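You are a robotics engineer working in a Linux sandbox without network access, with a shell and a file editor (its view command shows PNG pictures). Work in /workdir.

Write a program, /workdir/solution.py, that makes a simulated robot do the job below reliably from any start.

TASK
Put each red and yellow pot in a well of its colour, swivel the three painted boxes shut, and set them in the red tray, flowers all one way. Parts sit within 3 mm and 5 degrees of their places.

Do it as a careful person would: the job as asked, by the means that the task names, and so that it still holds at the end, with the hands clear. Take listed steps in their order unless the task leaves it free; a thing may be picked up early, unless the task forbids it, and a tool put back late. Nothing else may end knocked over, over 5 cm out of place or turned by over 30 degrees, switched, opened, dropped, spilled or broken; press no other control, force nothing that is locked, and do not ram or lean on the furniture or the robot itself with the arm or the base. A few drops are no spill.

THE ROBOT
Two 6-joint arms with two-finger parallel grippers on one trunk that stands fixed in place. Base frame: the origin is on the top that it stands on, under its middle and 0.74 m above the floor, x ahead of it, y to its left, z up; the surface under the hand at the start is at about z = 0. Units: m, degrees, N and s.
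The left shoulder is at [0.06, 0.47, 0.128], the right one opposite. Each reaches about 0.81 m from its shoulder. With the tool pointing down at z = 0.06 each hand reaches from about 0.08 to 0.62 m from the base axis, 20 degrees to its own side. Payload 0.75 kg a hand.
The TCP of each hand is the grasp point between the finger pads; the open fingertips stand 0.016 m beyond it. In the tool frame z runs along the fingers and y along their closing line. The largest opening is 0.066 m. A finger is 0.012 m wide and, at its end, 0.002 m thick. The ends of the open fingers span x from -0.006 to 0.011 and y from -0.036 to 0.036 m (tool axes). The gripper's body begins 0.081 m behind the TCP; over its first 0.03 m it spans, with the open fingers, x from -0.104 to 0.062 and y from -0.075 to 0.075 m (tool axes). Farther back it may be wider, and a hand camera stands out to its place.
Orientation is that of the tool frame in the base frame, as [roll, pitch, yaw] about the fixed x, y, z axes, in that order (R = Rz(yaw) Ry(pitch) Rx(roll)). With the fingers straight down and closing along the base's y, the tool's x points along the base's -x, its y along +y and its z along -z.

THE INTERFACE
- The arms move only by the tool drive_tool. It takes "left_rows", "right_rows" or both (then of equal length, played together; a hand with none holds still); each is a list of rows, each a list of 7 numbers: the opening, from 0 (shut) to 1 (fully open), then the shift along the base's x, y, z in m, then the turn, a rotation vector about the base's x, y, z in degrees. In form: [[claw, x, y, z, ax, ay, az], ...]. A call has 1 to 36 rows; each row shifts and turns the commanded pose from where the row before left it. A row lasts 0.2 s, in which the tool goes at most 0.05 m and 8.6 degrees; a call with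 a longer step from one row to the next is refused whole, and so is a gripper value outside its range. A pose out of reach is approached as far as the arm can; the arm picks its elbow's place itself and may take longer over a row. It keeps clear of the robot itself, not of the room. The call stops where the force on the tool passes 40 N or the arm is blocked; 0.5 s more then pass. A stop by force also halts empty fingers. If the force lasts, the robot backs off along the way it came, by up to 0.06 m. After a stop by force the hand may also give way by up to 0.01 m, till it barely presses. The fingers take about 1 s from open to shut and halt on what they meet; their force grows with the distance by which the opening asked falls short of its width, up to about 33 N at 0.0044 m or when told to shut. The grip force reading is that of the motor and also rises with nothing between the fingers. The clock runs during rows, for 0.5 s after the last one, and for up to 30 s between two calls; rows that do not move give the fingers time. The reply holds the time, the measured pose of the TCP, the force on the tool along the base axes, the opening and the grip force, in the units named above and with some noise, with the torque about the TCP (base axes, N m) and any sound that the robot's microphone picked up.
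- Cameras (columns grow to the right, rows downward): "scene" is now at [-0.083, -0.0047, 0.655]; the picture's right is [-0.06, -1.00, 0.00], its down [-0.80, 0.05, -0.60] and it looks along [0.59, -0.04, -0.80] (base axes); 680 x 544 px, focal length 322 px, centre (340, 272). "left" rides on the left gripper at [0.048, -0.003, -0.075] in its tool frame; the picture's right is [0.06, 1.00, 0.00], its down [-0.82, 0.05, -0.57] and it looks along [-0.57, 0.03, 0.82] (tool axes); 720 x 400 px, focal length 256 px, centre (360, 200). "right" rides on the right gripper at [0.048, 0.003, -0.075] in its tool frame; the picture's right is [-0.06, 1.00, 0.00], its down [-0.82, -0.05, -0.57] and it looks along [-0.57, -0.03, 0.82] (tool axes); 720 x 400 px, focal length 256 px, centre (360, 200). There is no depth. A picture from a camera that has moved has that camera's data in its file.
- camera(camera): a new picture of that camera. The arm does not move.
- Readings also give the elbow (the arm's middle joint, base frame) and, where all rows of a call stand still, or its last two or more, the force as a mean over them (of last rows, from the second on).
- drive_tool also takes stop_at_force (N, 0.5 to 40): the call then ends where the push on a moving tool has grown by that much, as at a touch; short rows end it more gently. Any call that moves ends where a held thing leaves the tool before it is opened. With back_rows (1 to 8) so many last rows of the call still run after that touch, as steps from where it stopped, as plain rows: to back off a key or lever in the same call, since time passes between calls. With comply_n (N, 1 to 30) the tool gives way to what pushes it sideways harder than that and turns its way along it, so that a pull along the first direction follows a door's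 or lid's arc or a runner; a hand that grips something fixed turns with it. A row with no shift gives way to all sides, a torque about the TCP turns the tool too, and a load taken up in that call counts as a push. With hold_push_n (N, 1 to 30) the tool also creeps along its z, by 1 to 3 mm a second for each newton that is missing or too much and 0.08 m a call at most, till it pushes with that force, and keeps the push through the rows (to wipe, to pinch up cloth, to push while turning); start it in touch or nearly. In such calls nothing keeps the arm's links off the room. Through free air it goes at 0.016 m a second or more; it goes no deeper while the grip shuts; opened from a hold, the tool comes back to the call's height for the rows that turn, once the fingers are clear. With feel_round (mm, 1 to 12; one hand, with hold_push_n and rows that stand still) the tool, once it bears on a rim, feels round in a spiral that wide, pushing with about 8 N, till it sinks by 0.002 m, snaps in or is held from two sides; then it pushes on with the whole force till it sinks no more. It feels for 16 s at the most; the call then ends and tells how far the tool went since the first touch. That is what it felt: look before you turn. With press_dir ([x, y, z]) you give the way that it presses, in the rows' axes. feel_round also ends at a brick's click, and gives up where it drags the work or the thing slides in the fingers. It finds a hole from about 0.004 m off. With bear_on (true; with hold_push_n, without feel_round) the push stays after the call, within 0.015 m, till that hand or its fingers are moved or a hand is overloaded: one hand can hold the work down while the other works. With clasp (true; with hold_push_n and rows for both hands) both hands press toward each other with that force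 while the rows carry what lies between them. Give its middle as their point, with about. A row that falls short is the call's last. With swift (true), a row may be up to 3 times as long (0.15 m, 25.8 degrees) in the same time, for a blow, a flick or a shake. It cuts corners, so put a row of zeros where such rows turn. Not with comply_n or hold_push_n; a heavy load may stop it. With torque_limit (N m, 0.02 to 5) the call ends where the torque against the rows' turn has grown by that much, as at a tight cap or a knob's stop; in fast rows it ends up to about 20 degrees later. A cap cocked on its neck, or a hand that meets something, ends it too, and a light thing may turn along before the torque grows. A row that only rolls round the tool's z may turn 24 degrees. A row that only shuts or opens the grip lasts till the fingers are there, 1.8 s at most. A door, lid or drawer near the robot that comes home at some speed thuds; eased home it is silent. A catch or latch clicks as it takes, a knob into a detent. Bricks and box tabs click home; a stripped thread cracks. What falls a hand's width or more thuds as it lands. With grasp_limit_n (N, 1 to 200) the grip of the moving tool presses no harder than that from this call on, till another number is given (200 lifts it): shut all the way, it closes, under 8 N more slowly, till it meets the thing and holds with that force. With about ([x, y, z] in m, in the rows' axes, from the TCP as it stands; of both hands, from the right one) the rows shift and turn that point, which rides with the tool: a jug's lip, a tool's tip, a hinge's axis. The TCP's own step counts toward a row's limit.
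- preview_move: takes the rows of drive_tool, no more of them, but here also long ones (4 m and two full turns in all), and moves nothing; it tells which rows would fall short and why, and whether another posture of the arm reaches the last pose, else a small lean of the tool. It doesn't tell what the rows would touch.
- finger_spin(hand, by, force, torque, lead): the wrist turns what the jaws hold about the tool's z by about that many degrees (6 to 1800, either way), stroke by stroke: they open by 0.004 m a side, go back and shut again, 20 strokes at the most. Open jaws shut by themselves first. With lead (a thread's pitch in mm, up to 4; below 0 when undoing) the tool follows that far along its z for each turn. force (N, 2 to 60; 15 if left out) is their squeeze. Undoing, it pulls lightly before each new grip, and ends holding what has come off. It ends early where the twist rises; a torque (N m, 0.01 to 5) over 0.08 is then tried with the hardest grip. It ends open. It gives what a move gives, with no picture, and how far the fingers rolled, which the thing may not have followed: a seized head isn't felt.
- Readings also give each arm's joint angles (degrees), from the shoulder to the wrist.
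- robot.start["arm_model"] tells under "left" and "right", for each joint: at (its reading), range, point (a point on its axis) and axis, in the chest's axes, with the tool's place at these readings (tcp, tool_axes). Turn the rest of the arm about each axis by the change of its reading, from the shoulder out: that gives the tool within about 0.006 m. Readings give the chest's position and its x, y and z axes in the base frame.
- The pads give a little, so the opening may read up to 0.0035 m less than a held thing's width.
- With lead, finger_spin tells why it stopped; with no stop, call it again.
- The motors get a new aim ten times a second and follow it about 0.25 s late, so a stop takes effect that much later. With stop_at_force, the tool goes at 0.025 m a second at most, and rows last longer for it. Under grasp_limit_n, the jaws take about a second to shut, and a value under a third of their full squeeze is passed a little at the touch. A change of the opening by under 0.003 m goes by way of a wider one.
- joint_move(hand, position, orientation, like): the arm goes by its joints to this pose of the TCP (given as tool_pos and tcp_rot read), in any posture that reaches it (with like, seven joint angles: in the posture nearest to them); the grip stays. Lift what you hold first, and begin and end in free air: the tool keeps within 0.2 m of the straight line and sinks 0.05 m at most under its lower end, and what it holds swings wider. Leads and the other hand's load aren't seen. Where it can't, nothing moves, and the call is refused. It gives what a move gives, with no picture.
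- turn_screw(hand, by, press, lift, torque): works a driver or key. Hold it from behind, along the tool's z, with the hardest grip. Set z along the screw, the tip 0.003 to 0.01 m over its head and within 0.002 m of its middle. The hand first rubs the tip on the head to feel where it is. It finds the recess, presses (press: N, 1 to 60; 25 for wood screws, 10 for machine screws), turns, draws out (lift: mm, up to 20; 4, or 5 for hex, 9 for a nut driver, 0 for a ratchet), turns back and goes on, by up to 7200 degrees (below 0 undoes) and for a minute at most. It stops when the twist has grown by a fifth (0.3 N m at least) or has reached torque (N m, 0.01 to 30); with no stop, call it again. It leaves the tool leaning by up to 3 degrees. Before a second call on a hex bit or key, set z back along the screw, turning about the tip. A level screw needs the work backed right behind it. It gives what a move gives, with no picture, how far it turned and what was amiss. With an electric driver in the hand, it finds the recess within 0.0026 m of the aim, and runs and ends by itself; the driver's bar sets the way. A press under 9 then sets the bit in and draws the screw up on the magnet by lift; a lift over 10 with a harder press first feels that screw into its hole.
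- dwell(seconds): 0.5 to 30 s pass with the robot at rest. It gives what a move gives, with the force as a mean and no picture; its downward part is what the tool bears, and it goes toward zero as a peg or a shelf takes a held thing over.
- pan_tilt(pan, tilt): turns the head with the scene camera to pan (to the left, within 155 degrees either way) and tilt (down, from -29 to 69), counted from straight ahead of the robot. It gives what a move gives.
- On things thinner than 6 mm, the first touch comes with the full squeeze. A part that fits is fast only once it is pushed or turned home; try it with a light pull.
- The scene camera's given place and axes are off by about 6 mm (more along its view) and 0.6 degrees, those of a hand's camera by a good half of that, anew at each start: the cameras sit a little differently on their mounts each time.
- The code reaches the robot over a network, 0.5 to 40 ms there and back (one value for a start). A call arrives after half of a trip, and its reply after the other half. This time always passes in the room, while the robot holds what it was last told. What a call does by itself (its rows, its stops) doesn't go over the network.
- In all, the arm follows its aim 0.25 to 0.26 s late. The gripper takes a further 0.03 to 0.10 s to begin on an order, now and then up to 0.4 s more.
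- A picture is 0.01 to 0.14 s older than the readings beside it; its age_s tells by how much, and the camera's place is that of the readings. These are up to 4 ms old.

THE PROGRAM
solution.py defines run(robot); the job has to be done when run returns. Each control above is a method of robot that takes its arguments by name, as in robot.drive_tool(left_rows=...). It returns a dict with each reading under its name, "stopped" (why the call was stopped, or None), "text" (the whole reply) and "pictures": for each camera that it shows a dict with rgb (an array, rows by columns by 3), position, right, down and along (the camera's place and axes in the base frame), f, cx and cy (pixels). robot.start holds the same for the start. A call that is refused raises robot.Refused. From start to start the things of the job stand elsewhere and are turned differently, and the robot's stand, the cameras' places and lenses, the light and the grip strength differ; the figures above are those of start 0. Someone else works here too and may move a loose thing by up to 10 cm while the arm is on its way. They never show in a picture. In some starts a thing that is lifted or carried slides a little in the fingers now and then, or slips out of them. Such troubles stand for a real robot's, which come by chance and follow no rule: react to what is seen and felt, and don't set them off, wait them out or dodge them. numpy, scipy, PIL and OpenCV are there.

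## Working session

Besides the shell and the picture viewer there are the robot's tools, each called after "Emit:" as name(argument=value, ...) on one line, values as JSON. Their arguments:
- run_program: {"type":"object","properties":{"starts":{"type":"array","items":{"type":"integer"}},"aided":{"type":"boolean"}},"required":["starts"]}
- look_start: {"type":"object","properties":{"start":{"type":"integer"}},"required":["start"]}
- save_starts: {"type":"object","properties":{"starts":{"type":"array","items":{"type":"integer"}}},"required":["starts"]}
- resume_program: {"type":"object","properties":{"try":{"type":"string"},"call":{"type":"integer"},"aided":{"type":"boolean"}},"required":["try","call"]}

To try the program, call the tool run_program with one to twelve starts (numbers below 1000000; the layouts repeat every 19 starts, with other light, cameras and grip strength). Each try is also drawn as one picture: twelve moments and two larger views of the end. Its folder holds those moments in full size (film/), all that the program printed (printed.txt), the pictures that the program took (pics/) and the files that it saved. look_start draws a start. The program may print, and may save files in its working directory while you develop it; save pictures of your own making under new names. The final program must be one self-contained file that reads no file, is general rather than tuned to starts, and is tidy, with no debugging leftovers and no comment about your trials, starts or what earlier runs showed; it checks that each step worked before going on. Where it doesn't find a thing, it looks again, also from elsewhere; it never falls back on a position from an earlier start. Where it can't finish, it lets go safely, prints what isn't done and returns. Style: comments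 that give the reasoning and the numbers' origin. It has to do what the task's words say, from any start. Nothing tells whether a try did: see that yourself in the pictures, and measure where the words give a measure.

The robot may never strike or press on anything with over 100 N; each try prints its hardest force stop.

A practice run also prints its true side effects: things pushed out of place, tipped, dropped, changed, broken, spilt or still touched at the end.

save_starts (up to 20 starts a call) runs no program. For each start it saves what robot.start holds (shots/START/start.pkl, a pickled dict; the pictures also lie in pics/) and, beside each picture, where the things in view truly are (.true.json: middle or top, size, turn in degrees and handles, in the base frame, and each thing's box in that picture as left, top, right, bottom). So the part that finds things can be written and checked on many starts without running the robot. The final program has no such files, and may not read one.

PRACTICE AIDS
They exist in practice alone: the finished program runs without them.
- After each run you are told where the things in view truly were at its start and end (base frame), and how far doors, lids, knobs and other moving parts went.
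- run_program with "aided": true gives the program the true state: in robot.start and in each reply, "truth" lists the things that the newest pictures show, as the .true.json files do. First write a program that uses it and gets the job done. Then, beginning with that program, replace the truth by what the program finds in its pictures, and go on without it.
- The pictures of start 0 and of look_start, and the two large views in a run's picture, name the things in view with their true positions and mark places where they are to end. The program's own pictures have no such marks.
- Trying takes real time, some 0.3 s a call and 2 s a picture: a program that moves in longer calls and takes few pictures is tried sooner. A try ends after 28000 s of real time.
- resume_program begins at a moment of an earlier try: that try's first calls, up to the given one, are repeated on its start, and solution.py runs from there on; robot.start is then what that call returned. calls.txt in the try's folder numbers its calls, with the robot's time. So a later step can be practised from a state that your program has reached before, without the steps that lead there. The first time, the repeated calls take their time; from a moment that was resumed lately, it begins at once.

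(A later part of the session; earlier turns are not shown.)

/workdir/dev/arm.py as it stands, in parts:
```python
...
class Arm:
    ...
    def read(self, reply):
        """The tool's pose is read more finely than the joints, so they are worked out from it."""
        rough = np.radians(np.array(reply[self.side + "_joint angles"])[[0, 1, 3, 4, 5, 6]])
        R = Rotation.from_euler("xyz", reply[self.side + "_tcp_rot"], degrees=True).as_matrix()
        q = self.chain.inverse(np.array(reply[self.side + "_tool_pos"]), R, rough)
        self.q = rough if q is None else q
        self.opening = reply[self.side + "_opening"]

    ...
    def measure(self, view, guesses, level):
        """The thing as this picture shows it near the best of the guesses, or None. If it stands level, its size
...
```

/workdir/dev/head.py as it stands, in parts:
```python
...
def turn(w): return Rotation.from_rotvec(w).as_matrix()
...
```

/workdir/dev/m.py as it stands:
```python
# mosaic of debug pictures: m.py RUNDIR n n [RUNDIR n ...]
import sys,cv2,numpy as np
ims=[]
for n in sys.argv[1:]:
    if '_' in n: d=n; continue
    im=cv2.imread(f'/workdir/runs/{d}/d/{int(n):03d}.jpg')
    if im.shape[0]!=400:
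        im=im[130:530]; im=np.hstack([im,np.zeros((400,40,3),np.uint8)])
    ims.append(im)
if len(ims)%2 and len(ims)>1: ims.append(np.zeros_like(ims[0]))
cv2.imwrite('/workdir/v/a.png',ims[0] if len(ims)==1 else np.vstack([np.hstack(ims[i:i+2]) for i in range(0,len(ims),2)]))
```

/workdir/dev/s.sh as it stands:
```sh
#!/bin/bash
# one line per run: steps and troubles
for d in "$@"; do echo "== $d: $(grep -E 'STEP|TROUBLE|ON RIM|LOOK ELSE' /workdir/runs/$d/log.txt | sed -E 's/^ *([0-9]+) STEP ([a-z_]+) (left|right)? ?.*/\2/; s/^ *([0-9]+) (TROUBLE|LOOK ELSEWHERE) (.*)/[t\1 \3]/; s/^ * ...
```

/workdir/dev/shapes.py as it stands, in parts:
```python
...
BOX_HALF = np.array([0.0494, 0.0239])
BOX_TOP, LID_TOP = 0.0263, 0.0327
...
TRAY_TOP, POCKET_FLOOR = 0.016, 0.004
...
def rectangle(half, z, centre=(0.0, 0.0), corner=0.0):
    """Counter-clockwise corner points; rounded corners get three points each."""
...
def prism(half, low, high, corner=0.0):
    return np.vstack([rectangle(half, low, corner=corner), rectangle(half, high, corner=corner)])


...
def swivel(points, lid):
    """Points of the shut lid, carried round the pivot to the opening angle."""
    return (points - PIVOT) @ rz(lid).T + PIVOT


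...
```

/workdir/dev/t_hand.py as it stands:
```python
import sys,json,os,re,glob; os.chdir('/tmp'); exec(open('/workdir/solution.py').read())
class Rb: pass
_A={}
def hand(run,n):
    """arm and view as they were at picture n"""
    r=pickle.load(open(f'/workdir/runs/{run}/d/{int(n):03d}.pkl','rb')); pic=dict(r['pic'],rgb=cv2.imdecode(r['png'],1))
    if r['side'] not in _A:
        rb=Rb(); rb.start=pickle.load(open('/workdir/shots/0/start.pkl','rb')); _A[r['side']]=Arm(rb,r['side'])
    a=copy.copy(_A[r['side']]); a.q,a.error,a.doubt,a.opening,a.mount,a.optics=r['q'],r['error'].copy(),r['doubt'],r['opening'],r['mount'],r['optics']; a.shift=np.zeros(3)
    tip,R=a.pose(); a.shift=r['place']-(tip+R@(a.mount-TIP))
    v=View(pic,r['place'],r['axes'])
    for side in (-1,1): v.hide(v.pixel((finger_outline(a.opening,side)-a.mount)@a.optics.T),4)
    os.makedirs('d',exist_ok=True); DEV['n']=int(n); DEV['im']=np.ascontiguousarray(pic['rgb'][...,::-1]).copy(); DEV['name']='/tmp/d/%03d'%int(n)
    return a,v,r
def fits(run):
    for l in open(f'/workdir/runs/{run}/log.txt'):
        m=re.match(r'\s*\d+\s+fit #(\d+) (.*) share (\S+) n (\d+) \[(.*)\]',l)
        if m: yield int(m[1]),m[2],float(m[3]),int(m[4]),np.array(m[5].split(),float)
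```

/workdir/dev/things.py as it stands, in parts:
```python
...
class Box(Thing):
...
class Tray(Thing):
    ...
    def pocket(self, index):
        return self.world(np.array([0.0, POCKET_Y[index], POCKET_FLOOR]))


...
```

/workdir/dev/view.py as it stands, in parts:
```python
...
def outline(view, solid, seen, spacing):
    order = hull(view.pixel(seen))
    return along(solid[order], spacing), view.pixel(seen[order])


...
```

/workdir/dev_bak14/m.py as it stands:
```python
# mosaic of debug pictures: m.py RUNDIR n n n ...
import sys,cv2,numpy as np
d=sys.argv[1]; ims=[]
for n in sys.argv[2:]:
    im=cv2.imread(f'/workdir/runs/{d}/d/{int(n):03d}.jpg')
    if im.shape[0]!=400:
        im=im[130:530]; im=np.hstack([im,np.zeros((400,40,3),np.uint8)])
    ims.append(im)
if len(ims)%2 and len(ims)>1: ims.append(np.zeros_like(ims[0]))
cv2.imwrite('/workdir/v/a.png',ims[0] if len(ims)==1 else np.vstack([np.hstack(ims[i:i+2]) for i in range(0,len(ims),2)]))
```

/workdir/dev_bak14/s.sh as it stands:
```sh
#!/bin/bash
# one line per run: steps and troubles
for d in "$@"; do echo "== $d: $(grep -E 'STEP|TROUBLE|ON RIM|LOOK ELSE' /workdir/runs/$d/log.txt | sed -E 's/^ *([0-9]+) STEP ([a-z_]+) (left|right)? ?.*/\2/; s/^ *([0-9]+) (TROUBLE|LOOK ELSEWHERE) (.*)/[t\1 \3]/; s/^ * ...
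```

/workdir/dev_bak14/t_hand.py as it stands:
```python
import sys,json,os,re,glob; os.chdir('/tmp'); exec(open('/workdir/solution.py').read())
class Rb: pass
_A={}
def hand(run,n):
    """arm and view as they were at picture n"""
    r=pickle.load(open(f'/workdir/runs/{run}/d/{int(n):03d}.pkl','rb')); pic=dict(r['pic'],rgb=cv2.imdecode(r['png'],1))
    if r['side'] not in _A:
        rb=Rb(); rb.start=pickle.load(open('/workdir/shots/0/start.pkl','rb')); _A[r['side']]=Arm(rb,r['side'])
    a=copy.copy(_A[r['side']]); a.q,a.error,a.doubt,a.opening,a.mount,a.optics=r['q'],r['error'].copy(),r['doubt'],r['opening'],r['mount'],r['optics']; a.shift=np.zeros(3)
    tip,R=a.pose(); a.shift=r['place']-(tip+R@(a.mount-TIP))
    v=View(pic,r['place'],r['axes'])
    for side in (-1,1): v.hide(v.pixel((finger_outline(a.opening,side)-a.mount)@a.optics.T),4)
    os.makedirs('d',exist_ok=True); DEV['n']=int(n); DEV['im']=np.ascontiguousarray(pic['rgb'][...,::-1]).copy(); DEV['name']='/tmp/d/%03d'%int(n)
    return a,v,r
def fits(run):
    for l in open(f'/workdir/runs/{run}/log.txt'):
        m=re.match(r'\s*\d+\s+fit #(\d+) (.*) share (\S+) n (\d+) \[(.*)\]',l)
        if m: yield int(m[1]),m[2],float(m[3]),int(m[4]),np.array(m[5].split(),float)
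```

Emit:
run_program(starts=[30,34,35,37,25,26], aided=true)

```text
start 30: the program ran to its end; ended at 703 s after 373 calls; force stops 0; side effects: none; picture: runs/015_start30/film.png
truly, at the start (base frame, m): red gift tray middle [0.361, 0.064, 0.008], turned 147.0 degrees; painted pine box middle [0.172, 0.227, 0.013], turned -76.0 degrees; yellow pot middle [0.225, -0.359, 0.009], turned 55.0 degrees; red pot middle [0.107, 0.028, 0.009], turned 24.0 degrees; painted pine box middle [0.461, 0.342, 0.013], turned 136.0 degrees; yellow pot middle [0.142, 0.084, 0.009], turned 0.0 degrees; red pot middle [0.253, -0.213, 0.009], turned -49.0 degrees; painted pine box middle [0.434, -0.278, 0.013], turned 82.0 degrees; yellow pot middle [0.356, -0.099, 0.009], turned 158.0 degrees; red pot middle [0.449, -0.15, 0.009], turned 1.0 degrees; gift set leaflet middle [0.619, -0.007, 0.133], turned -89.0 degrees; painted swivel lid middle [0.419, -0.365, 0.03], turned to 130.0 degrees (shut 0.0, open 135.0); painted swivel lid middle [0.523, 0.279, 0.03], turned to 130.0 degrees (shut 0.0, open 135.0); painted swivel lid middle [0.154, 0.313, 0.03], turned to 130.0 degrees (shut 0.0, open 135.0); brass top nut middle [0.298, -0.43, 0.023], turned -90.0 degrees; green bead middle [0.293, -0.505, 0.028], turned -90.0 degrees
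truly, at the end (base frame, m): red gift tray middle [0.357, 0.07, 0.008], turned 147.0 degrees; painted pine box middle [0.358, 0.069, 0.017], turned -123.0 degrees; painted pine box middle [0.301, 0.106, 0.017], turned -123.0 degrees; painted pine box middle [0.416, 0.034, 0.017], turned -123.0 degrees; green bead middle [0.293, -0.505, 0.028], turned -90.0 degrees; brass top nut middle [0.298, -0.43, 0.023], turned -90.0 degrees; red bead middle [0.293, -0.585, 0.02], turned -90.0 degrees; short lamp arm middle [0.388, -0.515, 0.012], turned -88.0 degrees; long lamp arm middle [0.463, -0.525, 0.012], turned -88.0 degrees; marble lamp base middle [0.338, -0.75, 0.084], turned -90.0 degrees; painted swivel lid middle [0.301, 0.106, 0.034], turned to 0.0 degrees (shut 0.0, open 135.0)
truly, parts that move: painted swivel lid turns from 0 (shut) to 135 (open) degrees: 130 at the start, 130 to 130 on the way, 130 at the end; painted swivel lid turns from 0 (shut) to 135 (open) degrees: 130 at the start, 130 to 130 on the way, 130 at the end; painted swivel lid turns from 0 (shut) to 135 (open) degrees: 130 at the start, 130 to 130 on the way, 130 at the end; painted swivel lid turns from 0 (shut) to 135 (open) degrees: 130 at the start, -0 to 130.3 on the way, 0 at the end; painted swivel lid turns from 0 (shut) to 135 (open) degrees: 130.3 at the start, 130.3 to 130.3 on the way, 130.3 at the end; painted swivel lid turns from 0 (shut) to 135 (open) degrees: 130 at the start, 130 to 130 on the way, 130 at the end; painted swivel lid turns from 0 (shut) to 135 (open) degrees: 130 at the start, 130 to 130 on the way, 130 at the end; painted swivel lid turns from 0 (shut) to 135 (open) degrees: 130 at the start, 130 to 130 on the way, 130 at the end
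Setback: the yellow pot is not where it was
Setback: the box is not where it was
Setback: the tray is not where it was
Setback: the tray is not where it was
Setback: the tray is not where it was
Done.

start 34: the program ran to its end; ended at 1009 s after 549 calls; force stops 0; side effects: none; picture: runs/015_start34/film.png
truly, at the start (base frame, m): red gift tray middle [0.329, 0.08, 0.008], turned 176.0 degrees; painted pine box middle [0.102, 0.276, 0.013], turned -18.0 degrees; yellow pot middle [0.08, 0.161, 0.009], turned -154.0 degrees; red pot middle [0.322, 0.199, 0.009], turned 99.0 degrees; painted pine box middle [0.259, 0.318, 0.013], turned -109.0 degrees; yellow pot middle [0.29, -0.086, 0.009], turned 101.0 degrees; red pot middle [0.204, -0.09, 0.009], turned -54.0 degrees; painted pine box middle [0.332, -0.177, 0.013], turned 98.0 degrees; yellow pot middle [0.244, -0.186, 0.009], turned -124.0 degrees; red pot middle [0.072, -0.063, 0.009], turned -149.0 degrees; long lamp arm middle [0.413, -0.425, 0.012], turned -88.0 degrees; short lamp arm middle [0.338, -0.415, 0.012], turned -88.0 degrees; red bead middle [0.243, -0.485, 0.02], turned -90.0 degrees; green bead middle [0.243, -0.405, 0.028], turned -90.0 degrees; painted swivel lid middle [0.342, -0.265, 0.03], turned to 130.0 degrees (shut 0.0, open 135.0); brass top nut middle [0.248, -0.33, 0.023], turned -90.0 degrees
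truly, at the end (base frame, m): red gift tray middle [0.3, 0.056, 0.008], turned 173.0 degrees; painted pine box middle [0.301, 0.057, 0.017], turned -97.0 degrees; painted pine box middle [0.233, 0.065, 0.017], turned -97.0 degrees; painted pine box middle [0.368, 0.049, 0.017], turned -98.0 degrees; green bead middle [0.243, -0.405, 0.028], turned -90.0 degrees; red bead middle [0.243, -0.485, 0.02], turned -90.0 degrees; short lamp arm middle [0.338, -0.415, 0.012], turned -88.0 degrees; brass top nut middle [0.248, -0.33, 0.023], turned -90.0 degrees; long lamp arm middle [0.413, -0.425, 0.012], turned -88.0 degrees; marble lamp base middle [0.288, -0.65, 0.084], turned -90.0 degrees; lamp tree leaflet middle [0.585, -0.65, 0.133], turned -90.0 degrees; gift set leaflet middle [0.559, 0.187, 0.133], turned -91.0 degrees
truly, parts that move: painted swivel lid turns from 0 (shut) to 135 (open) degrees: 130 at the start, -0 to 130.3 on the way, 0 at the end; painted swivel lid turns from 0 (shut) to 135 (open) degrees: 130 at the start, 130 to 130 on the way, 130 at the end; painted swivel lid turns from 0 (shut) to 135 (open) degrees: 130 at the start, 0 to 130 on the way, 0 at the end; painted swivel lid turns from 0 (shut) to 135 (open) degrees: 130 at the start, 130 to 130 on the way, 130 at the end; painted swivel lid turns from 0 (shut) to 135 (open) degrees: 130 at the start, 130 to 130 on the way, 130 at the end; painted swivel lid turns from 0 (shut) to 135 (open) degrees: 130.3 at the start, 130.3 to 130.3 on the way, 130.3 at the end; painted swivel lid turns from 0 (shut) to 135 (open) degrees: -0 at the start, -0 to -0 on the way, -0 at the end; painted swivel lid turns from 0 (shut) to 135 (open) degrees: -0 at the start, -0 to -0 on the way, -0 at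 the end
Setback: the tray is not where it was
Setback: the tray is not where it was
Setback: the tray is not where it was
Setback: the tray is not where it was
Setback: the tray is not where it was
Setback: the box does not enter its pocket
Setback: the tray is not where it was
Done.

start 35: the program ran to its end; ended at 679 s after 399 calls; force stops 0; side effects: none; picture: runs/015_start35/film.png
truly, at the start (base frame, m): red gift tray middle [0.346, 0.064, 0.008], turned -92.0 degrees; painted pine box middle [0.258, 0.306, 0.013], turned -13.0 degrees; yellow pot middle [0.468, -0.111, 0.009], turned 109.0 degrees; red pot middle [0.24, 0.031, 0.009], turned -93.0 degrees; painted pine box middle [0.434, 0.29, 0.013], turned -161.0 degrees; yellow pot middle [0.141, 0.084, 0.009], turned -47.0 degrees; red pot middle [0.265, -0.286, 0.009], turned 155.0 degrees; painted pine box middle [0.374, -0.155, 0.013], turned 116.0 degrees; yellow pot middle [0.215, -0.032, 0.009], turned 15.0 degrees; red pot middle [0.277, -0.104, 0.009], turned -169.0 degrees; painted swivel lid middle [0.411, -0.236, 0.03], turned to 130.0 degrees (shut 0.0, open 135.0); painted swivel lid middle [0.173, 0.328, 0.03], turned to 130.0 degrees (shut 0.0, open 135.0); painted swivel lid middle [0.518, 0.317, 0.03], turned to 130.0 degrees (shut 0.0, open 135.0); brass top nut middle [0.298, -0.43, 0.023], turned -90.0 degrees; gift set leaflet middle [0.622, 0.026, 0.133], turned -87.0 degrees; green bead middle [0.293, -0.505, 0.028], turned -90.0 degrees
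truly, at the end (base frame, m): red gift tray middle [0.329, 0.051, 0.008], turned -89.0 degrees; painted pine box middle [0.33, 0.051, 0.017], turned 1.0 degrees; painted pine box middle [0.328, 0.119, 0.017], turned 1.0 degrees; painted pine box middle [0.331, -0.016, 0.017], turned 1.0 degrees; green bead middle [0.293, -0.505, 0.028], turned -90.0 degrees; brass top nut middle [0.298, -0.43, 0.023], turned -90.0 degrees; red bead middle [0.293, -0.585, 0.02], turned -90.0 degrees; short lamp arm middle [0.388, -0.515, 0.012], turned -88.0 degrees; long lamp arm middle [0.463, -0.525, 0.012], turned -88.0 degrees; marble lamp base middle [0.338, -0.75, 0.084], turned -90.0 degrees; painted swivel lid middle [0.328, 0.119, 0.034], turned to 0.0 degrees (shut 0.0, open 135.0)
truly, parts that move: painted swivel lid turns from 0 (shut) to 135 (open) degrees: 130 at the start, 130 to 130 on the way, 130 at the end; painted swivel lid turns from 0 (shut) to 135 (open) degrees: 130 at the start, 130 to 130 on the way, 130 at the end; painted swivel lid turns from 0 (shut) to 135 (open) degrees: 130 at the start, 130 to 130 on the way, 130 at the end; painted swivel lid turns from 0 (shut) to 135 (open) degrees: 130 at the start, 0 to 130.8 on the way, 0 at the end; painted swivel lid turns from 0 (shut) to 135 (open) degrees: 130 at the start, 130 to 130 on the way, 130 at the end; painted swivel lid turns from 0 (shut) to 135 (open) degrees: 130.8 at the start, 130.8 to 130.8 on the way, 130.8 at the end; painted swivel lid turns from 0 (shut) to 135 (open) degrees: 130 at the start, 130 to 130 on the way, 130 at the end; painted swivel lid turns from 0 (shut) to 135 (open) degrees: 130 at the start, 130 to 130 on the way, 130 at the end
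Setback: the box does not enter its pocket
Setback: the box does not enter its pocket
Done.

start 37: the program ran to its end; ended at 518 s after 286 calls; force stops 0; side effects: none; picture: runs/015_start37/film.png
truly, at the start (base frame, m): red gift tray middle [0.19, 0.031, 0.008], turned 61.0 degrees; painted pine box middle [0.18, 0.226, 0.013], turned -47.0 degrees; yellow pot middle [0.153, -0.253, 0.009], turned -133.0 degrees; red pot middle [0.275, -0.254, 0.009], turned -119.0 degrees; painted pine box middle [0.33, 0.325, 0.013], turned 93.0 degrees; yellow pot middle [0.227, -0.154, 0.009], turned -12.0 degrees; red pot middle [0.405, 0.052, 0.009], turned 92.0 degrees; painted pine box middle [0.358, -0.159, 0.013], turned 105.0 degrees; yellow pot middle [0.094, -0.211, 0.009], turned 167.0 degrees; red pot middle [0.354, -0.379, 0.009], turned -141.0 degrees; painted swivel lid middle [0.378, -0.245, 0.03], turned to 130.0 degrees (shut 0.0, open 135.0); painted swivel lid middle [0.331, 0.236, 0.03], turned to 130.0 degrees (shut 0.0, open 135.0); gift set leaflet middle [0.568, -0.079, 0.133], turned -87.0 degrees; painted swivel lid middle [0.122, 0.292, 0.03], turned to 130.0 degrees (shut 0.0, open 135.0); brass top nut middle [0.248, -0.43, 0.023], turned -90.0 degrees; green bead middle [0.243, -0.505, 0.028], turned -90.0 degrees
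truly, at the end (base frame, m): red gift tray middle [0.188, 0.033, 0.008], turned 61.0 degrees; painted pine box middle [0.189, 0.032, 0.017], turned -29.0 degrees; painted pine box middle [0.222, 0.091, 0.017], turned -29.0 degrees; painted pine box middle [0.155, -0.025, 0.017], turned -29.0 degrees; green bead middle [0.243, -0.505, 0.028], turned -90.0 degrees; brass top nut middle [0.248, -0.43, 0.023], turned -90.0 degrees; red bead middle [0.243, -0.585, 0.02], turned -90.0 degrees; short lamp arm middle [0.338, -0.515, 0.012], turned -88.0 degrees; long lamp arm middle [0.413, -0.525, 0.012], turned -88.0 degrees; marble lamp base middle [0.288, -0.75, 0.084], turned -90.0 degrees; painted swivel lid middle [0.222, 0.091, 0.034], turned to 0.0 degrees (shut 0.0, open 135.0)
truly, parts that move: painted swivel lid turns from 0 (shut) to 135 (open) degrees: 130 at the start, 130 to 130 on the way, 130 at the end; painted swivel lid turns from 0 (shut) to 135 (open) degrees: 130 at the start, 130 to 130 on the way, 130 at the end; painted swivel lid turns from 0 (shut) to 135 (open) degrees: 130 at the start, 130 to 130 on the way, 130 at the end; painted swivel lid turns from 0 (shut) to 135 (open) degrees: 130 at the start, -0 to 130 on the way, 0 at the end; painted swivel lid turns from 0 (shut) to 135 (open) degrees: 130 at the start, 130 to 130 on the way, 130 at the end; painted swivel lid turns from 0 (shut) to 135 (open) degrees: 130 at the start, 130 to 130.1 on the way, 130.1 at the end; painted swivel lid turns from 0 (shut) to 135 (open) degrees: -0 at the start, -0 to -0 on the way, -0 at the end; painted swivel lid turns from 0 (shut) to 135 (open) degrees: -0 at the start, -0 to -0 on the way, 0 at the end
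Setback: the red pot is not where it was
Done.

start 25: the program ran to its end; ended at 959 s after 592 calls; force stops 0; side effects: none; picture: runs/015_start25/film.png
truly, at the start (base frame, m): red gift tray middle [0.327, 0.006, 0.008], turned -89.0 degrees; painted pine box middle [0.131, 0.297, 0.013], turned 92.0 degrees; yellow pot middle [0.431, -0.054, 0.009], turned -70.0 degrees; red pot middle [0.141, -0.128, 0.009], turned 153.0 degrees; painted pine box middle [0.296, 0.204, 0.013], turned -122.0 degrees; yellow pot middle [0.536, -0.241, 0.009], turned -6.0 degrees; red pot middle [0.089, -0.199, 0.009], turned -83.0 degrees; painted pine box middle [0.147, -0.02, 0.013], turned -123.0 degrees; yellow pot middle [0.394, -0.155, 0.009], turned -148.0 degrees; red pot middle [0.283, -0.158, 0.009], turned 9.0 degrees; painted swivel lid middle [0.344, 0.278, 0.03], turned to 130.0 degrees (shut 0.0, open 135.0); painted swivel lid middle [0.198, 0.052, 0.03], turned to 130.0 degrees (shut 0.0, open 135.0); painted swivel lid middle [0.131, 0.208, 0.03], turned to 130.0 degrees (shut 0.0, open 135.0); gift set leaflet middle [0.585, 0.02, 0.133], turned -90.0 degrees; brass top nut middle [0.248, -0.43, 0.023], turned -90.0 degrees; green bead middle [0.243, -0.505, 0.028], turned -90.0 degrees
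truly, at the end (base frame, m): red gift tray middle [0.281, 0.007, 0.008], turned -91.0 degrees; painted pine box middle [0.283, 0.074, 0.017], turned 179.0 degrees; painted pine box middle [0.282, 0.006, 0.017], turned 179.0 degrees; painted pine box middle [0.281, -0.06, 0.017], turned 179.0 degrees; green bead middle [0.243, -0.505, 0.028], turned -90.0 degrees; brass top nut middle [0.248, -0.43, 0.023], turned -90.0 degrees; red bead middle [0.243, -0.585, 0.02], turned -90.0 degrees; short lamp arm middle [0.338, -0.515, 0.012], turned -88.0 degrees; long lamp arm middle [0.413, -0.525, 0.012], turned -88.0 degrees; marble lamp base middle [0.288, -0.75, 0.084], turned -90.0 degrees
truly, parts that move: painted swivel lid turns from 0 (shut) to 135 (open) degrees: 130 at the start, 130 to 130 on the way, 130 at the end; painted swivel lid turns from 0 (shut) to 135 (open) degrees: 130 at the start, 130 to 130 on the way, 130 at the end; painted swivel lid turns from 0 (shut) to 135 (open) degrees: 130 at the start, 130 to 130 on the way, 130 at the end; painted swivel lid turns from 0 (shut) to 135 (open) degrees: 130 at the start, 0.1 to 130 on the way, 0.1 at the end; painted swivel lid turns from 0 (shut) to 135 (open) degrees: 129.9 at the start, 129.9 to 129.9 on the way, 129.9 at the end; painted swivel lid turns from 0 (shut) to 135 (open) degrees: 129.9 at the start, 129.9 to 129.9 on the way, 129.9 at the end; painted swivel lid turns from 0 (shut) to 135 (open) degrees: 0.3 at the start, 0.3 to 0.3 on the way, 0.3 at the end; painted swivel lid turns from 0 (shut) to 135 (open) degrees: 4.4 at the start, 0 to 4.4 on the way, 0 at the end
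Setback: the box does not enter its pocket
Setback: the box does not enter its pocket
Setback: the box does not enter its pocket
Setback: the box does not enter its pocket
Setback: the box does not enter its pocket
Done.

start 26: the program ran to its end; ended at 692 s after 391 calls; force stops 0; side effects: none; picture: runs/015_start26/film.png
truly, at the start (base frame, m): red gift tray middle [0.289, 0.088, 0.008], turned -102.0 degrees; painted pine box middle [0.208, 0.324, 0.013], turned -119.0 degrees; yellow pot middle [0.479, 0.002, 0.009], turned 127.0 degrees; red pot middle [0.3, -0.144, 0.009], turned -145.0 degrees; painted pine box middle [0.44, 0.306, 0.013], turned 108.0 degrees; yellow pot middle [0.542, -0.232, 0.009], turned 77.0 degrees; red pot middle [0.146, -0.295, 0.009], turned -145.0 degrees; painted pine box middle [0.407, -0.19, 0.013], turned -57.0 degrees; yellow pot middle [0.074, -0.075, 0.009], turned -54.0 degrees; red pot middle [0.124, -0.197, 0.009], turned 171.0 degrees; painted swivel lid middle [0.465, 0.221, 0.03], turned to 130.0 degrees (shut 0.0, open 135.0); painted swivel lid middle [0.362, -0.115, 0.03], turned to 130.0 degrees (shut 0.0, open 135.0); painted swivel lid middle [0.253, 0.4, 0.03], turned to 130.0 degrees (shut 0.0, open 135.0); gift set leaflet middle [0.635, 0.07, 0.133], turned -90.0 degrees; brass top nut middle [0.298, -0.38, 0.023], turned -90.0 degrees; green bead middle [0.293, -0.455, 0.028], turned -90.0 degrees
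truly, at the end (base frame, m): red gift tray middle [0.269, 0.077, 0.008], turned -106.0 degrees; painted pine box middle [0.289, 0.141, 0.017], turned 165.0 degrees; painted pine box middle [0.27, 0.076, 0.017], turned 164.0 degrees; painted pine box middle [0.252, 0.012, 0.017], turned 164.0 degrees; green bead middle [0.293, -0.455, 0.028], turned -90.0 degrees; red bead middle [0.293, -0.535, 0.02], turned -90.0 degrees; brass top nut middle [0.298, -0.38, 0.023], turned -90.0 degrees; short lamp arm middle [0.388, -0.465, 0.012], turned -88.0 degrees; long lamp arm middle [0.463, -0.475, 0.012], turned -88.0 degrees; marble lamp base middle [0.338, -0.7, 0.084], turned -90.0 degrees; painted swivel lid middle [0.289, 0.141, 0.034], turned to 0.0 degrees (shut 0.0, open 135.0); painted swivel lid middle [0.27, 0.076, 0.034], turned to 0.0 degrees (shut 0.0, open 135.0)
truly, parts that move: painted swivel lid turns from 0 (shut) to 135 (open) degrees: 130 at the start, 130 to 130 on the way, 130 at the end; painted swivel lid turns from 0 (shut) to 135 (open) degrees: 130 at the start, 130 to 130 on the way, 130 at the end; painted swivel lid turns from 0 (shut) to 135 (open) degrees: 130 at the start, 130 to 130 on the way, 130 at the end; painted swivel lid turns from 0 (shut) to 135 (open) degrees: 130 at the start, 130 to 130 on the way, 130 at the end; painted swivel lid turns from 0 (shut) to 135 (open) degrees: 130 at the start, 130 to 130 on the way, 130 at the end; painted swivel lid turns from 0 (shut) to 135 (open) degrees: 130 at the start, 130 to 130 on the way, 130 at the end; painted swivel lid turns from 0 (shut) to 135 (open) degrees: -0 at the start, -0 to -0 on the way, 0 at the end; painted swivel lid turns from 0 (shut) to 135 (open) degrees: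 4.4 at the start, 4.4 to 4.4 on the way, 4.4 at the end
Setback: the box does not enter its pocket
Setback: the box does not enter its pocket
Done.
```

```bash
cd /workdir/runs; ../dev/s.sh 015* | cut -c1-900; for r in 015_start25 015_start35; do echo == $r; grep -E "STEP seat|corner|lowered|ON RIM|hold box" $r/log.txt | awk '/STEP seat/{f=1} f' | sed -E 's/ +/ /g' | cut -c1-130 | head -42; done
```

```text
== 015_start25: calibrate calibrate fill fill fill fill fill carry_aside fill shut shut carry_aside shut seat RIM423 RIM435 RIM446 RIM457 [t458 the box does not enter its pocket ] seat RIM504 RIM515 RIM525 RIM536 [t537 the box does not enter its pocket ] seat RIM583 RIM593 RIM604 RIM615 [t617 the box does not enter its pocket ] seat RIM664 RIM674 RIM685 RIM696 [t698 the box does not enter its pocket ] seat look_over seat look_over seat RIM836 RIM848 RIM862 RIM875 [t877 the box does not enter its pocket ] look_over seat RIM927 look_over 
== 015_start26: calibrate calibrate fill fill fill fill fill fill shut shut shut seat look_over seat RIM433 RIM445 RIM456 RIM467 [t469 the box does not enter its pocket ] look_over seat RIM528 RIM540 RIM551 RIM562 [t564 the box does not enter its pocket ] look_over seat look_over seat look_over 
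== 015_start30: calibrate calibrate fill fill fill [t102 the yellow pot is not where it was ] fill fill fill carry_aside fill shut [t285 the box is not where it was ] shut shut carry_aside shut seat look_over seat look_over seat [t514 the tray is not where it was ] look_over seat [t568 the tray is not where it was ] look_over seat [t620 the tray is not where it was ] look_over seat look_over 
== 015_start34: calibrate calibrate fill fill fill fill fill fill shut shut carry_aside shut seat look_over seat look_over seat RIM495 [t498 the tray is not where it was ] look_over seat RIM557 RIM568 [t571 the tray is not where it was ] look_over seat RIM629 [t632 the tray is not where it was ] look_over seat RIM696 [t698 the tray is not where it was ] look_over seat RIM761 [t764 the tray is not where it was ] look_over seat RIM825 RIM837 RIM847 RIM861 [t863 the box does not enter its pocket ] look_over seat RIM927 [t929 the tray is not where it was ] look_over seat look_over 
== 015_start35: calibrate calibrate fill fill fill fill fill fill shut carry_aside shut carry_aside shut seat look_over seat look_over seat RIM473 RIM484 RIM495 RIM506 [t507 the box does not enter its pocket ] look_over seat RIM565 RIM577 RIM588 RIM600 [t602 the box does not enter its pocket ] look_over seat look_over 
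== 015_start37: calibrate calibrate fill [t43 the red pot is not where it was ] fill fill fill fill fill carry_aside fill shut shut carry_aside shut seat look_over seat look_over seat look_over 
== 015_start25
 397 STEP seat left box (127,262)->(324,12) merit 1.90 grip x14 z18 yaw 180 lean 0 open 63
 413 fit #77 hold box share 0.87 n 82 [ 0.5 0.2 -0.1 0.2 -0.1 -0.3 0.2]
 415 fit #78 hold box share 0.90 n 85 [-0. -0.1 0. 0.1 0. -0. 0.2]
 418 corner [-2.8 -3.7 9.4]
 420 corner [4. 4.5 3.3]
 421 corner [2.1 3.1 7.6]
 423 lowered [-0.2 1.4 3. ]
 423 ON RIM
 423 fit #79 hold box share 0.89 n 84 [-0. 0. -0. -0. -0.1 0.1 0.2]
 426 fit #80 hold box share 0.91 n 86 [ 0. 0. -0. 0. -0. -0. 0.2]
 430 corner [-2.5 -3.6 8.3]
 432 corner [2.9 3.3 5.1]
 433 corner [2.3 2.7 8.9]
 435 lowered [-0.3 1.1 3.5]
 435 ON RIM
 435 fit #81 hold box share 0.91 n 86 [ 0. 0. 0. -0. -0. 0. 0.2]
 438 fit #82 hold box share 0.93 n 87 [ 0. 0. 0. 0. -0. -0. 0.2]
 441 corner [-4. -4.2 10.7]
 443 corner [3.3 3.7 5.9]
 444 corner [ 2.6 1.3 11.2]
 446 lowered [-0.5 3.2 11.3]
 446 ON RIM
 446 fit #83 hold box share 0.93 n 87 [ 0.1 -0.1 -0.1 0.2 0.3 -0. 0.2]
 449 fit #84 hold box share 0.91 n 86 [ 0. -0. 0. 0. -0. -0. 0.1]
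 452 corner [-1.1 -4.4 11.2]
 453 corner [3.5 5.1 6. ]
 455 corner [ 1.5 1.5 11.5]
 457 lowered [-0.9 3.1 11.2]
 457 ON RIM
 457 fit #85 hold box share 0.90 n 85 [-0.1 0.1 0. 0.1 -0.1 0. 0.2]
 463 fit #86 hold box share 0.91 n 86 [-0. -0.1 0.1 0. -0.1 0. 0.2]
 466 lowered [-0. 0.3 -0.4]
 474 STEP seat left box (127,263)->(318,17) merit 1.81 grip x14 z18 yaw 180 lean 0 open 63
 492 fit #91 hold box share 0.74 n 71 [-0.2 0. 0.2 0.1 0.6 -0.2 0.2]
 493 fit #92 hold box share 0.93 n 88 [ 0.1 0. -0.3 -0. -0.6 -0.1 0.1]
 500 corner [-2. -2. 10.]
 501 corner [5. 2.8 5. ]
 503 corner [3.4 2.4 9.4]
 504 lowered [-1.6 -0.7 3.3]
 504 ON RIM
 504 fit #93 hold box share 0.94 n 89 [-0.3 -0. 0.1 -0.2 -0. -0. 0.1]
 507 fit #94 hold box share 0.93 n 88 [ 0.3 -0. -0.1 -0. -0. -0.1 0.1]
== 015_start35
 352 STEP seat left box (280,262)->(346,58) merit 1.95 grip x-14 z18 yaw 0 lean 0 open 63
 366 fit #75 hold box share 0.87 n 83 [ 0.9 0.1 -0.3 0.1 0.3 0.3 -0.1]
 368 fit #76 hold box share 0.92 n 87 [ 0. -0. 0. 0.1 -0. 0. -0.1]
 375 corner [-2.9 -1.6 8.8]
 376 corner [2.9 4.5 6.1]
 378 corner [2.2 3.5 7.5]
 379 lowered [ 0.4 -0.1 2.5]
 397 STEP seat left box (410,329)->(347,127) merit 1.04 grip x14 z18 yaw 180 lean 0 open 63
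 414 fit #83 hold box share 0.78 n 75 [ 0.9 0.1 0.1 -0.1 0. 0.2 0.2]
 416 fit #84 hold box share 0.92 n 87 [-0. -0. -0.4 -0.1 0.3 0. 0.2]
 418 corner [-2.3 -2.1 7.6]
 420 corner [4.1 3.8 5.1]
 421 corner [1.8 4.5 5.8]
 423 lowered [-0. 1.4 -0.5]
 443 STEP seat right box (384,-152)->(343,-7) merit 0.93 grip x-14 z18 yaw 0 lean 10 open 63
 459 fit #91 hold box share 0.69 n 68 [ 0.1 -0.2 0.1 0.2 0.7 -0.5 0.2]
 461 fit #92 hold box share 0.82 n 80 [ 0. 0.1 -0.3 0.3 -0.6 -0.2 0. ]
 468 corner [-1.4 -1.9 9.9]
 469 corner [2.2 3. 7. ]
 471 corner [ 1.1 2. 11. ]
 473 lowered [ 0.5 2. 11. ]
 473 ON RIM
 473 fit #93 hold box share 0.89 n 86 [-0. -0. -0. -0.1 0.2 0. -0.1]
 475 fit #94 hold box share 0.77 n 75 [ 0. -0. 0.1 0.2 0.2 -0. 0. ]
 478 corner [-2.4 -1.9 10.5]
 480 corner [2.6 3.1 7.3]
 482 corner [ 1.4 2.5 10.9]
 484 lowered [ 0.6 1.7 11.3]
 484 ON RIM
 484 fit #95 hold box share 0.89 n 86 [-0. 0. -0.1 -0.1 -0.6 0.1 -0.1]
 486 fit #96 hold box share 0.75 n 73 [-0. -0. 0. 0.2 0.3 0. 0. ]
 490 corner [-2.8 -2.5 10.1]
 492 corner [2.5 2.7 6.8]
 493 corner [ 2.4 2.4 10.6]
 495 lowered [ 0.6 3.3 10.5]
 495 ON RIM
 495 fit #97 hold box share 0.90 n 87 [ 0. 0. -0.1 -0.3 0.2 0. -0.1]
 498 fit #98 hold box share 0.75 n 73 [ 0. -0. 0.1 0.2 0.2 -0. -0. ]
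 501 corner [-1.4 -2.3 10.2]
 502 corner [2.7 3.4 7. ]
 504 corner [ 2.5 1.6 10.8]
 506 lowered [-0.1 3.3 10.7]
```

```bash
cd /workdir/runs; grep -h "seat check" 015*/log.txt | sed -E 's/ +/ /g' | head -50; grep -B4 "tray is not where" 015_start30/log.txt 015_start34/log.txt | grep -E "fit|STEP" | sed -E 's/ +/ /g' | cut -c1-190
```

```text
 761 seat check [ 0.6 4.3 2.8 -0.9] [-0.6 -2.6 1.7] share 0.93 lid -1.0
 805 seat check [ 1.5 4.3 2.8 -0.1] [-0.8 -2.1 2.1] share 0.93 lid -0.4
 805 seat check [1.8 2.9 3.8 2.7] [-1.5 1.6 2.8] share 0.96 lid 0.0
 896 seat check [3.2 5.2 3. 1. ] [-2.3 -2.3 3.1] share 0.87 lid -0.3
 896 seat check [-2.1 3.1 5.2 -0. ] [-2.8 2.7 1.6] share 0.85 lid 2.5
 953 seat check [2.9 5.7 3.5 0.7] [-2.3 -2.6 3.2] share 0.86 lid -0.5
 953 seat check [-1.8 3.5 5.5 0.2] [-2.2 0.9 1.8] share 0.94 lid 0.7
 953 seat check [-3.7 4.5 3.6 -4.6] [-1.6 -1.2 -0.1] share 0.97 lid -0.2
 396 seat check [-2.2 3.8 3.4 -2.6] [-1.7 -0.3 0.6] share 1.00 lid 0.0
 491 seat check [-2.1 3.1 3.1 -2.2] [-1.4 -0.5 0.5] share 1.00 lid 0.1
 589 seat check [-2.3 3.1 3.4 -2. ] [-1.6 -0.4 0.6] share 1.00 lid 0.2
 638 seat check [-2.4 3.4 3.3 -2.6] [-1.5 -0.4 0.4] share 1.00 lid 0.1
 638 seat check [2.1 4.9 3.3 0.5] [-1.2 -1.4 2.7] share 0.94 lid -0.0
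 687 seat check [-2.5 3. 2.9 -2.6] [-1.3 -0.1 0.2] share 1.00 lid 0.1
 687 seat check [ 1.7 4.2 2.4 -0.1] [-0.8 -1.1 2.1] share 0.95 lid -0.1
 687 seat check [0.4 2.1 4.2 2.5] [-0.9 1.6 2.3] share 0.95 lid 0.4
 437 seat check [1.3 1.5 1.5 1.3] [-2.2 -1.1 1.4] share 1.00 lid 0.3
 489 seat check [1.8 2. 2.1 2. ] [-2.7 -0.7 2. ] share 0.94 lid 0.4
 489 seat check [0.4 1.4 1.4 0.4] [-2. -0.5 0.9] share 0.86 lid 0.2
 539 seat check [3.4 2.7 2. 2.6] [-3.5 -0.7 2.7] share 0.65 lid 0.4
 539 seat check [ 0.7 -0.1 0.8 1.7] [-2.6 -0.1 0.8] share 0.59 lid 0.5
 592 seat check [2.1 2.1 2.4 2.4] [-2.9 -0.7 2.3] share 1.00 lid 0.5
 592 seat check [0.7 1.3 1.6 1. ] [-2.2 -0.5 1.2] share 1.00 lid 0.3
 647 seat check [2.2 2.3 2.3 2.2] [-2.9 -0.6 2.2] share 0.90 lid 0.4
 647 seat check [0.6 1.3 1.6 0.9] [-2.2 -0.4 1.1] share 0.93 lid 0.3
 697 seat check [-0.3 -2.3 -2.1 -0.1] [-1.3 -0.9 -1.2] share 0.97 lid 0.0
 697 seat check [ 0.1 -0.7 -1.7 -0.9] [-1.3 -0.2 -0.8] share 1.00 lid 0.2
 697 seat check [0. 0.6 1.9 1.3] [ 1.3 -0.8 1. ] share 0.99 lid 0.4
 413 seat check [0.6 1.1 1.4 0.9] [ 0. -0.2 1. ] share 0.97 lid 0.0
 458 seat check [1. 1.4 1.7 1.4] [0.1 0. 1.4] share 0.95 lid 0.1
 458 seat check [ 0.6 -0.8 -0.6 0.8] [-1.4 -0.4 0. ] share 0.97 lid 0.3
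 522 seat check [0.6 1. 1.3 0.9] [ 0.1 -0.2 1. ] share 0.97 lid 0.1
 522 seat check [ 0.2 -1.3 -1.1 0.4] [-1.2 -0.4 -0.5] share 0.97 lid 0.3
 596 seat check [0.7 1.2 1.6 1.1] [ 0.4 -0.7 1.2] share 0.98 lid -0.0
 596 seat check [ 0.4 -1. -0.7 0.7] [-0.9 -0.5 -0.2] share 0.96 lid 0.3
 657 seat check [0.7 1.2 1.6 1.1] [ 0.5 -0.8 1.1] share 0.98 lid 0.0
 657 seat check [ 0.3 -1. -0.9 0.4] [-0.7 -0.5 -0.3] share 0.96 lid 0.3
 723 seat check [1. 2. 2.4 1.5] [ 0.6 -1. 1.7] share 0.97 lid -0.0
 723 seat check [ 0.9 -0.6 -0.3 1.2] [-0.7 -0.6 0.3] share 0.96 lid 0.3
 788 seat check [0.6 0.8 1.1 0.9] [ 0.5 -1.1 0.9] share 0.98 lid -0.1
 788 seat check [ 0.5 -0.3 -0.4 0.5] [-0.6 -0.7 0.1] share 0.96 lid 0.2
 887 seat check [0.8 1.3 1.5 1.1] [ 0.7 -1.3 1.2] share 0.97 lid -0.1
 887 seat check [ 0.7 -0.2 -0.2 0.7] [-0.3 -0.7 0.3] share 0.97 lid 0.3
 953 seat check [0.9 1.2 1.3 1. ] [ 0.7 -1.1 1.1] share 0.97 lid 0.1
 953 seat check [ 0.8 -0.5 -0.4 0.9] [-0.3 -0.6 0.2] share 0.99 lid 0.3
 1004 seat check [1.1 1.3 1.3 1.2] [ 0.9 -0.9 1.2] share 0.97 lid -0.0
 1004 seat check [ 0.9 -0.7 -0.6 1. ] [-0.1 -0.5 0.2] share 0.97 lid 0.3
 1004 seat check [0.4 1. 2. 1.3] [ 1.2 -0.5 1.2] share 0.95 lid 0.0
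 392 seat check [ 3.8 -1.6 -1.8 3.6] [-0.9 -1.4 1. ] share 0.99 lid 0.1
 439 seat check [ 4. -2.1 -1.7 4.4] [-1.4 -1.4 1.1] share 0.99 lid 0.1
015_start30/log.txt- 514 fit #98 hold box share 0.56 n 54 [-0.2 -0.1 -0.1 -0.2 -0.2 -0.2 0.1]
015_start30/log.txt- 514 fit #98 tray share 0.75 n 9 [339.6 48.5 56.8 0. -0.9 0.1 -0. 4.4 6.7 2.1]
015_start30/log.txt- 568 fit #106 hold box share 0.52 n 50 [ 1.2 -0.1 -0.4 -0.3 0.2 -0.1 0.1]
015_start30/log.txt- 568 fit #106 tray share 0.65 n 11 [355.7 70.4 56.5 0. -0.7 0.1 0. 1.9 1. 1.2]
015_start30/log.txt- 620 fit #114 hold box share 0.57 n 55 [ 0.2 -0.1 -0.1 -0.2 -0.1 -0. 0.1]
015_start30/log.txt- 620 fit #114 tray share 0.75 n 9 [355.3 68.8 55. 0. -0.7 0.1 0. 4.8 6.6 2.1]
015_start34/log.txt- 498 fit #89 hold box share 0.74 n 70 [ 0. -0.1 -0.1 0. 0. 0.1 0. ]
015_start34/log.txt- 498 fit #89 tray-L share 0.67 n 14 [323.9 83. 85.4 0. 3.8 0. 0.1 1.2 8. 1.2]
015_start34/log.txt- 571 fit #102 hold box share 0.75 n 72 [-0. -0.1 -0.2 0.1 0. 0.1 0.1]
015_start34/log.txt- 571 fit #102 tray-L share 0.88 n 14 [318.2 79.5 84.1 0. 4. 0. 0.1 1.3 8. 1.2]
015_start34/log.txt- 632 fit #113 hold box share 0.73 n 70 [-0. -0.1 -0.2 0.2 0. 0.1 0. ]
015_start34/log.txt- 632 fit #113 tray-L share 0.76 n 13 [314.8 73.3 84. 0. 3.8 -0. 0. 1.3 8. 1.2]
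015_start34/log.txt- 698 fit #124 hold box share 0.76 n 73 [-0. -0.1 -0.1 0.1 0. 0.1 0. ]
015_start34/log.txt- 698 fit #124 tray share 0.43 n 9 [309.4 70.5 85.4 0. -0.1 0. -0.1 1.6 8. 1.9]
015_start34/log.txt- 764 fit #135 hold box share 0.74 n 71 [ 0. -0.1 -0. 0.2 -0.1 0.3 0. ]
015_start34/log.txt- 764 fit #135 tray-L share 0.65 n 11 [309.9 68.5 83.6 0. 3.7 -0. 0.1 1.5 7.9 1.5]
015_start34/log.txt- 929 fit #162 hold box share 0.81 n 78 [-0. -0. -0.1 0.1 0.1 0.1 0. ]
015_start34/log.txt- 929 fit #162 tray-L share 0.79 n 11 [302.3 58.6 81.2 0. 3.4 -0. 0. 1.7 7.9 1.5]
```

```bash
cd /workdir/runs; for r in 008 009 010 011 013 014; do echo "$r seats $(cat $r*/log.txt 2>/dev/null | grep -c 'STEP seat') rim $(cat $r*/log.txt 2>/dev/null | grep -c 'ON RIM') dips $(cat $r*/log.txt 2>/dev/null | grep -c ' dipped')"; done; grep -E "^ *(687|953) " 015_start26/log.txt 015_start25/log.txt | grep fit | sed -E 's/ +/ /g' | cut -c1-150; cd ../dev; n1=$(grep -E "^ *687 " ../runs/015_start26/log.txt | grep -o '#[0-9]*' | head -1 | tr -d '#'); n2=$(grep -E "^ *953 " ../runs/015_start25/log.txt | grep -o '#[0-9]*' | head -1| tr -d '#'); python3 m.py 015_start26 $n1 015_start25 $n2 015_start30 98 015_start34 89
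```

```text
008 seats 0 rim 0 dips 0
009 seats 2 rim 1 dips 0
010 seats 9 rim 3 dips 0
011 seats 0 rim 0 dips 0
013 seats 25 rim 18 dips 0
014 seats 21 rim 11 dips 32
015_start26/log.txt: 687 fit #118 tray share 0.88 n 220 [268.1 90. -15.9 0. -0.5 0. -0. 0.5 0.9 0. ]
015_start26/log.txt: 687 fit #118 box share 1.00 n 94 [262. 91. 164.2 0.1 0.4 1.1 3. 1.5 2.7 0.7]
015_start26/log.txt: 687 fit #118 box share 0.95 n 74 [284.3 157.3 164.2 -0.1 -4.2 2.5 0.8 1.9 1.2 0.7]
015_start26/log.txt: 687 fit #118 box share 0.95 n 72 [246.6 22.2 164.4 0.4 -5.3 -2.2 1.6 1.5 1.6 0.5]
015_start25/log.txt: 953 fit #170 tray share 0.99 n 268 [278.8 13.1 -0.2 0. -0.2 0. -0.2 0.4 0.9 0. ]
015_start25/log.txt: 953 fit #170 box share 0.86 n 50 [274.9 82.5 179.6 -0.5 -6.4 2.7 1.4 1.8 1.6 0.7]
015_start25/log.txt: 953 fit #170 box share 0.94 n 75 [271.7 -57.6 179.6 0.7 -2.9 -2.3 2.9 1.5 1.5 0.7]
015_start25/log.txt: 953 fit #170 box share 0.97 n 91 [269.9 13.7 179.6 -0.2 1.6 1.1 4.6 1.3 2.8 0.7]
```

View /workdir/v/a.png

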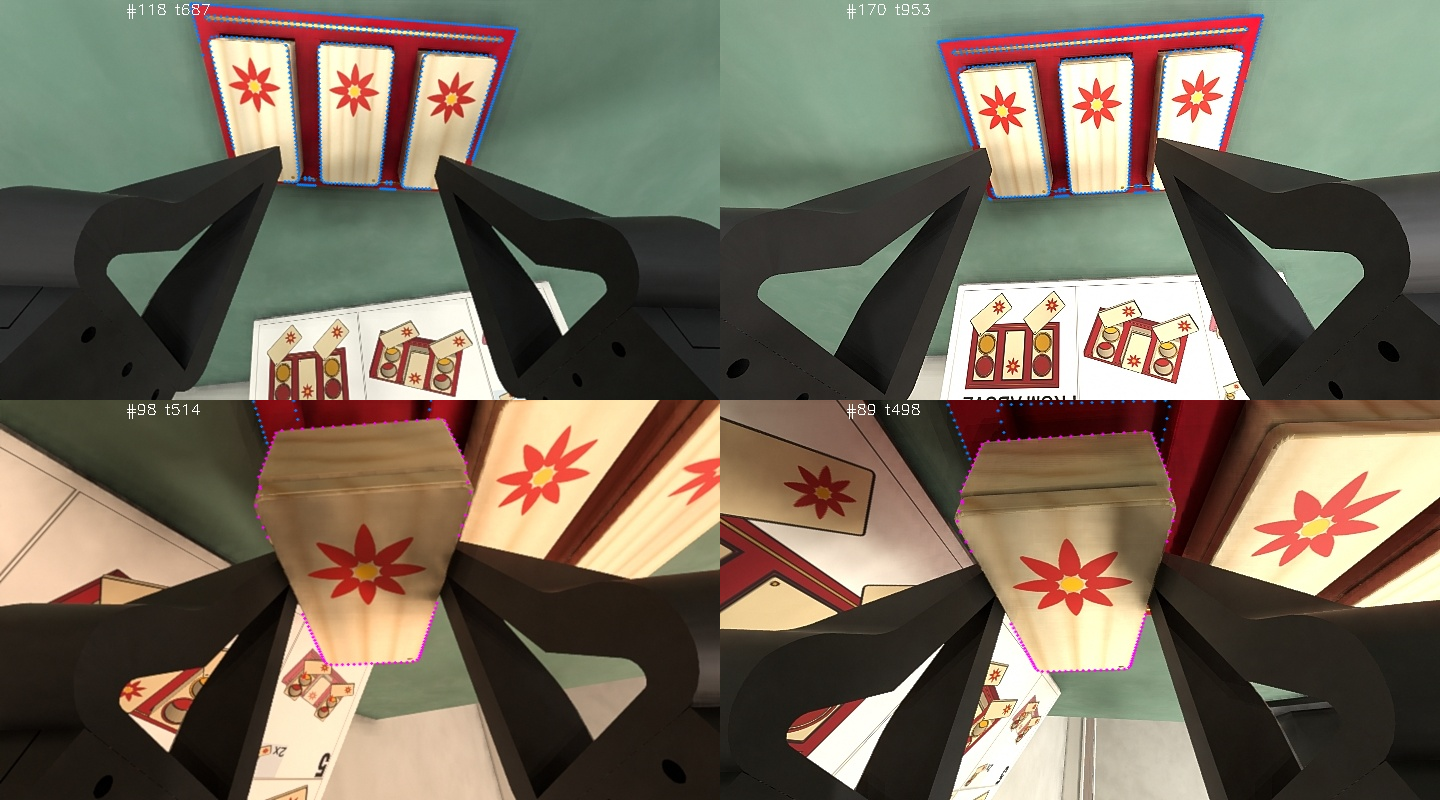

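```bash
cd /workdir/dev; cat > t_seat.py <<'EOF'
exec(open('/workdir/dev/t_hand.py').read())
np.set_printoptions(precision=1,suppress=True)
data=[]
for run in sys.argv[1:]:
    F=list(fits(run)); ns=[n for n in {f[0] for f in F} if any(f[0]==n and f[1].startswith('box') for f in F) and any(f[0]==n and f[1].startswith('tray') for f in F)]
    for n in sorted(ns):
        a,v,r=hand(run,n); x=[f[4] for f in F if f[0]==n and f[1].startswith('tray')][0]
        data.append((run,n,a,v,x,[f[4] for f in F if f[0]==n and f[1].startswith('box')]))
def edges(view,R,t,lid,inp):
    cap=prism(BOX_HALF+0.0003,LID_TOP-TH,LID_TOP,0.004)
    (p,w),_=outline(view,cap,swivel(cap,lid)@R.T+t,0.003)
    return [("lid",p,w,True)]
for TH in (1e-5,0.002,0.0032,0.0045,0.0064):
    box_edges=edges; out=[]
    for run,n,a,v,x,bs in data:
        tray=Tray([x[0]/1000,x[1]/1000,0],x[2]/57.3)
        for b in bs:
            k=np.argmin([np.linalg.norm(tray.pocket(i)[:2]-b[:2]/1000) for i in range(3)])
            e=Box(tray.pocket(k),tray.yaw+np.pi*(np.cos(tray.yaw-b[2]/57.3)<0),0.0); e.pocket=k; e.yaw_spread=0.012
            s=a.measure(v,[e],False)
            if s is None: out.append([0,9,9,9,9]); continue
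            top=rectangle(BOX_HALF,LID_TOP); z=((top@s.turn.T+s.at)[:,2]-LID_TOP-POCKET_FLOOR)*1000+x[4]
            m=(z+np.roll(z,1))/2
            out.append([s.share,z.max(),m.max(),m.min(),np.degrees(abs(s.lid))])
    o=np.array(out); print('TH %.4f'%TH,len(o),'share mean %.2f min %.2f'%(o[:,0].mean(),o[:,0].min()),'corner max',np.percentile(o[:,1],[50,90,100]),'edge max',np.percentile(o[:,2],[50,90,100]),'edge min',np.percentile(o[:,3],[50,10,0]),'lid',np.percentile(o[:,4],[50,90,100]))
EOF
python3 t_seat.py $(cd ../runs; ls -d 015*)
```

```text
TH 0.0000 64 share mean 0.95 min 0.61 corner max [3.1 5.2 5.6] edge max [3.  4.4 4.7] edge min [ 0.5 -2.2 -4. ] lid [0.2 0.5 1. ]
TH 0.0020 64 share mean 0.94 min 0.57 corner max [3.2 5.3 5.6] edge max [2.9 4.1 4.4] edge min [-0.6 -2.1 -3.8] lid [0.2 0.7 1.3]
TH 0.0032 64 share mean 0.94 min 0.61 corner max [3.2 5.2 5.7] edge max [2.8 3.9 4.3] edge min [-1.4 -2.3 -3.6] lid [0.3 0.8 1.6]
TH 0.0045 64 share mean 0.93 min 0.57 corner max [3.2 5.2 5.6] edge max [2.7 3.8 4.4] edge min [-1.5 -3.1 -5. ] lid [0.3 0.8 2. ]
TH 0.0064 64 share mean 0.93 min 0.56 corner max [3.2 5.3 8.2] edge max [2.5 3.9 7.6] edge min [-2.  -4.6 -6.6] lid [0.4 0.9 2.4]
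```

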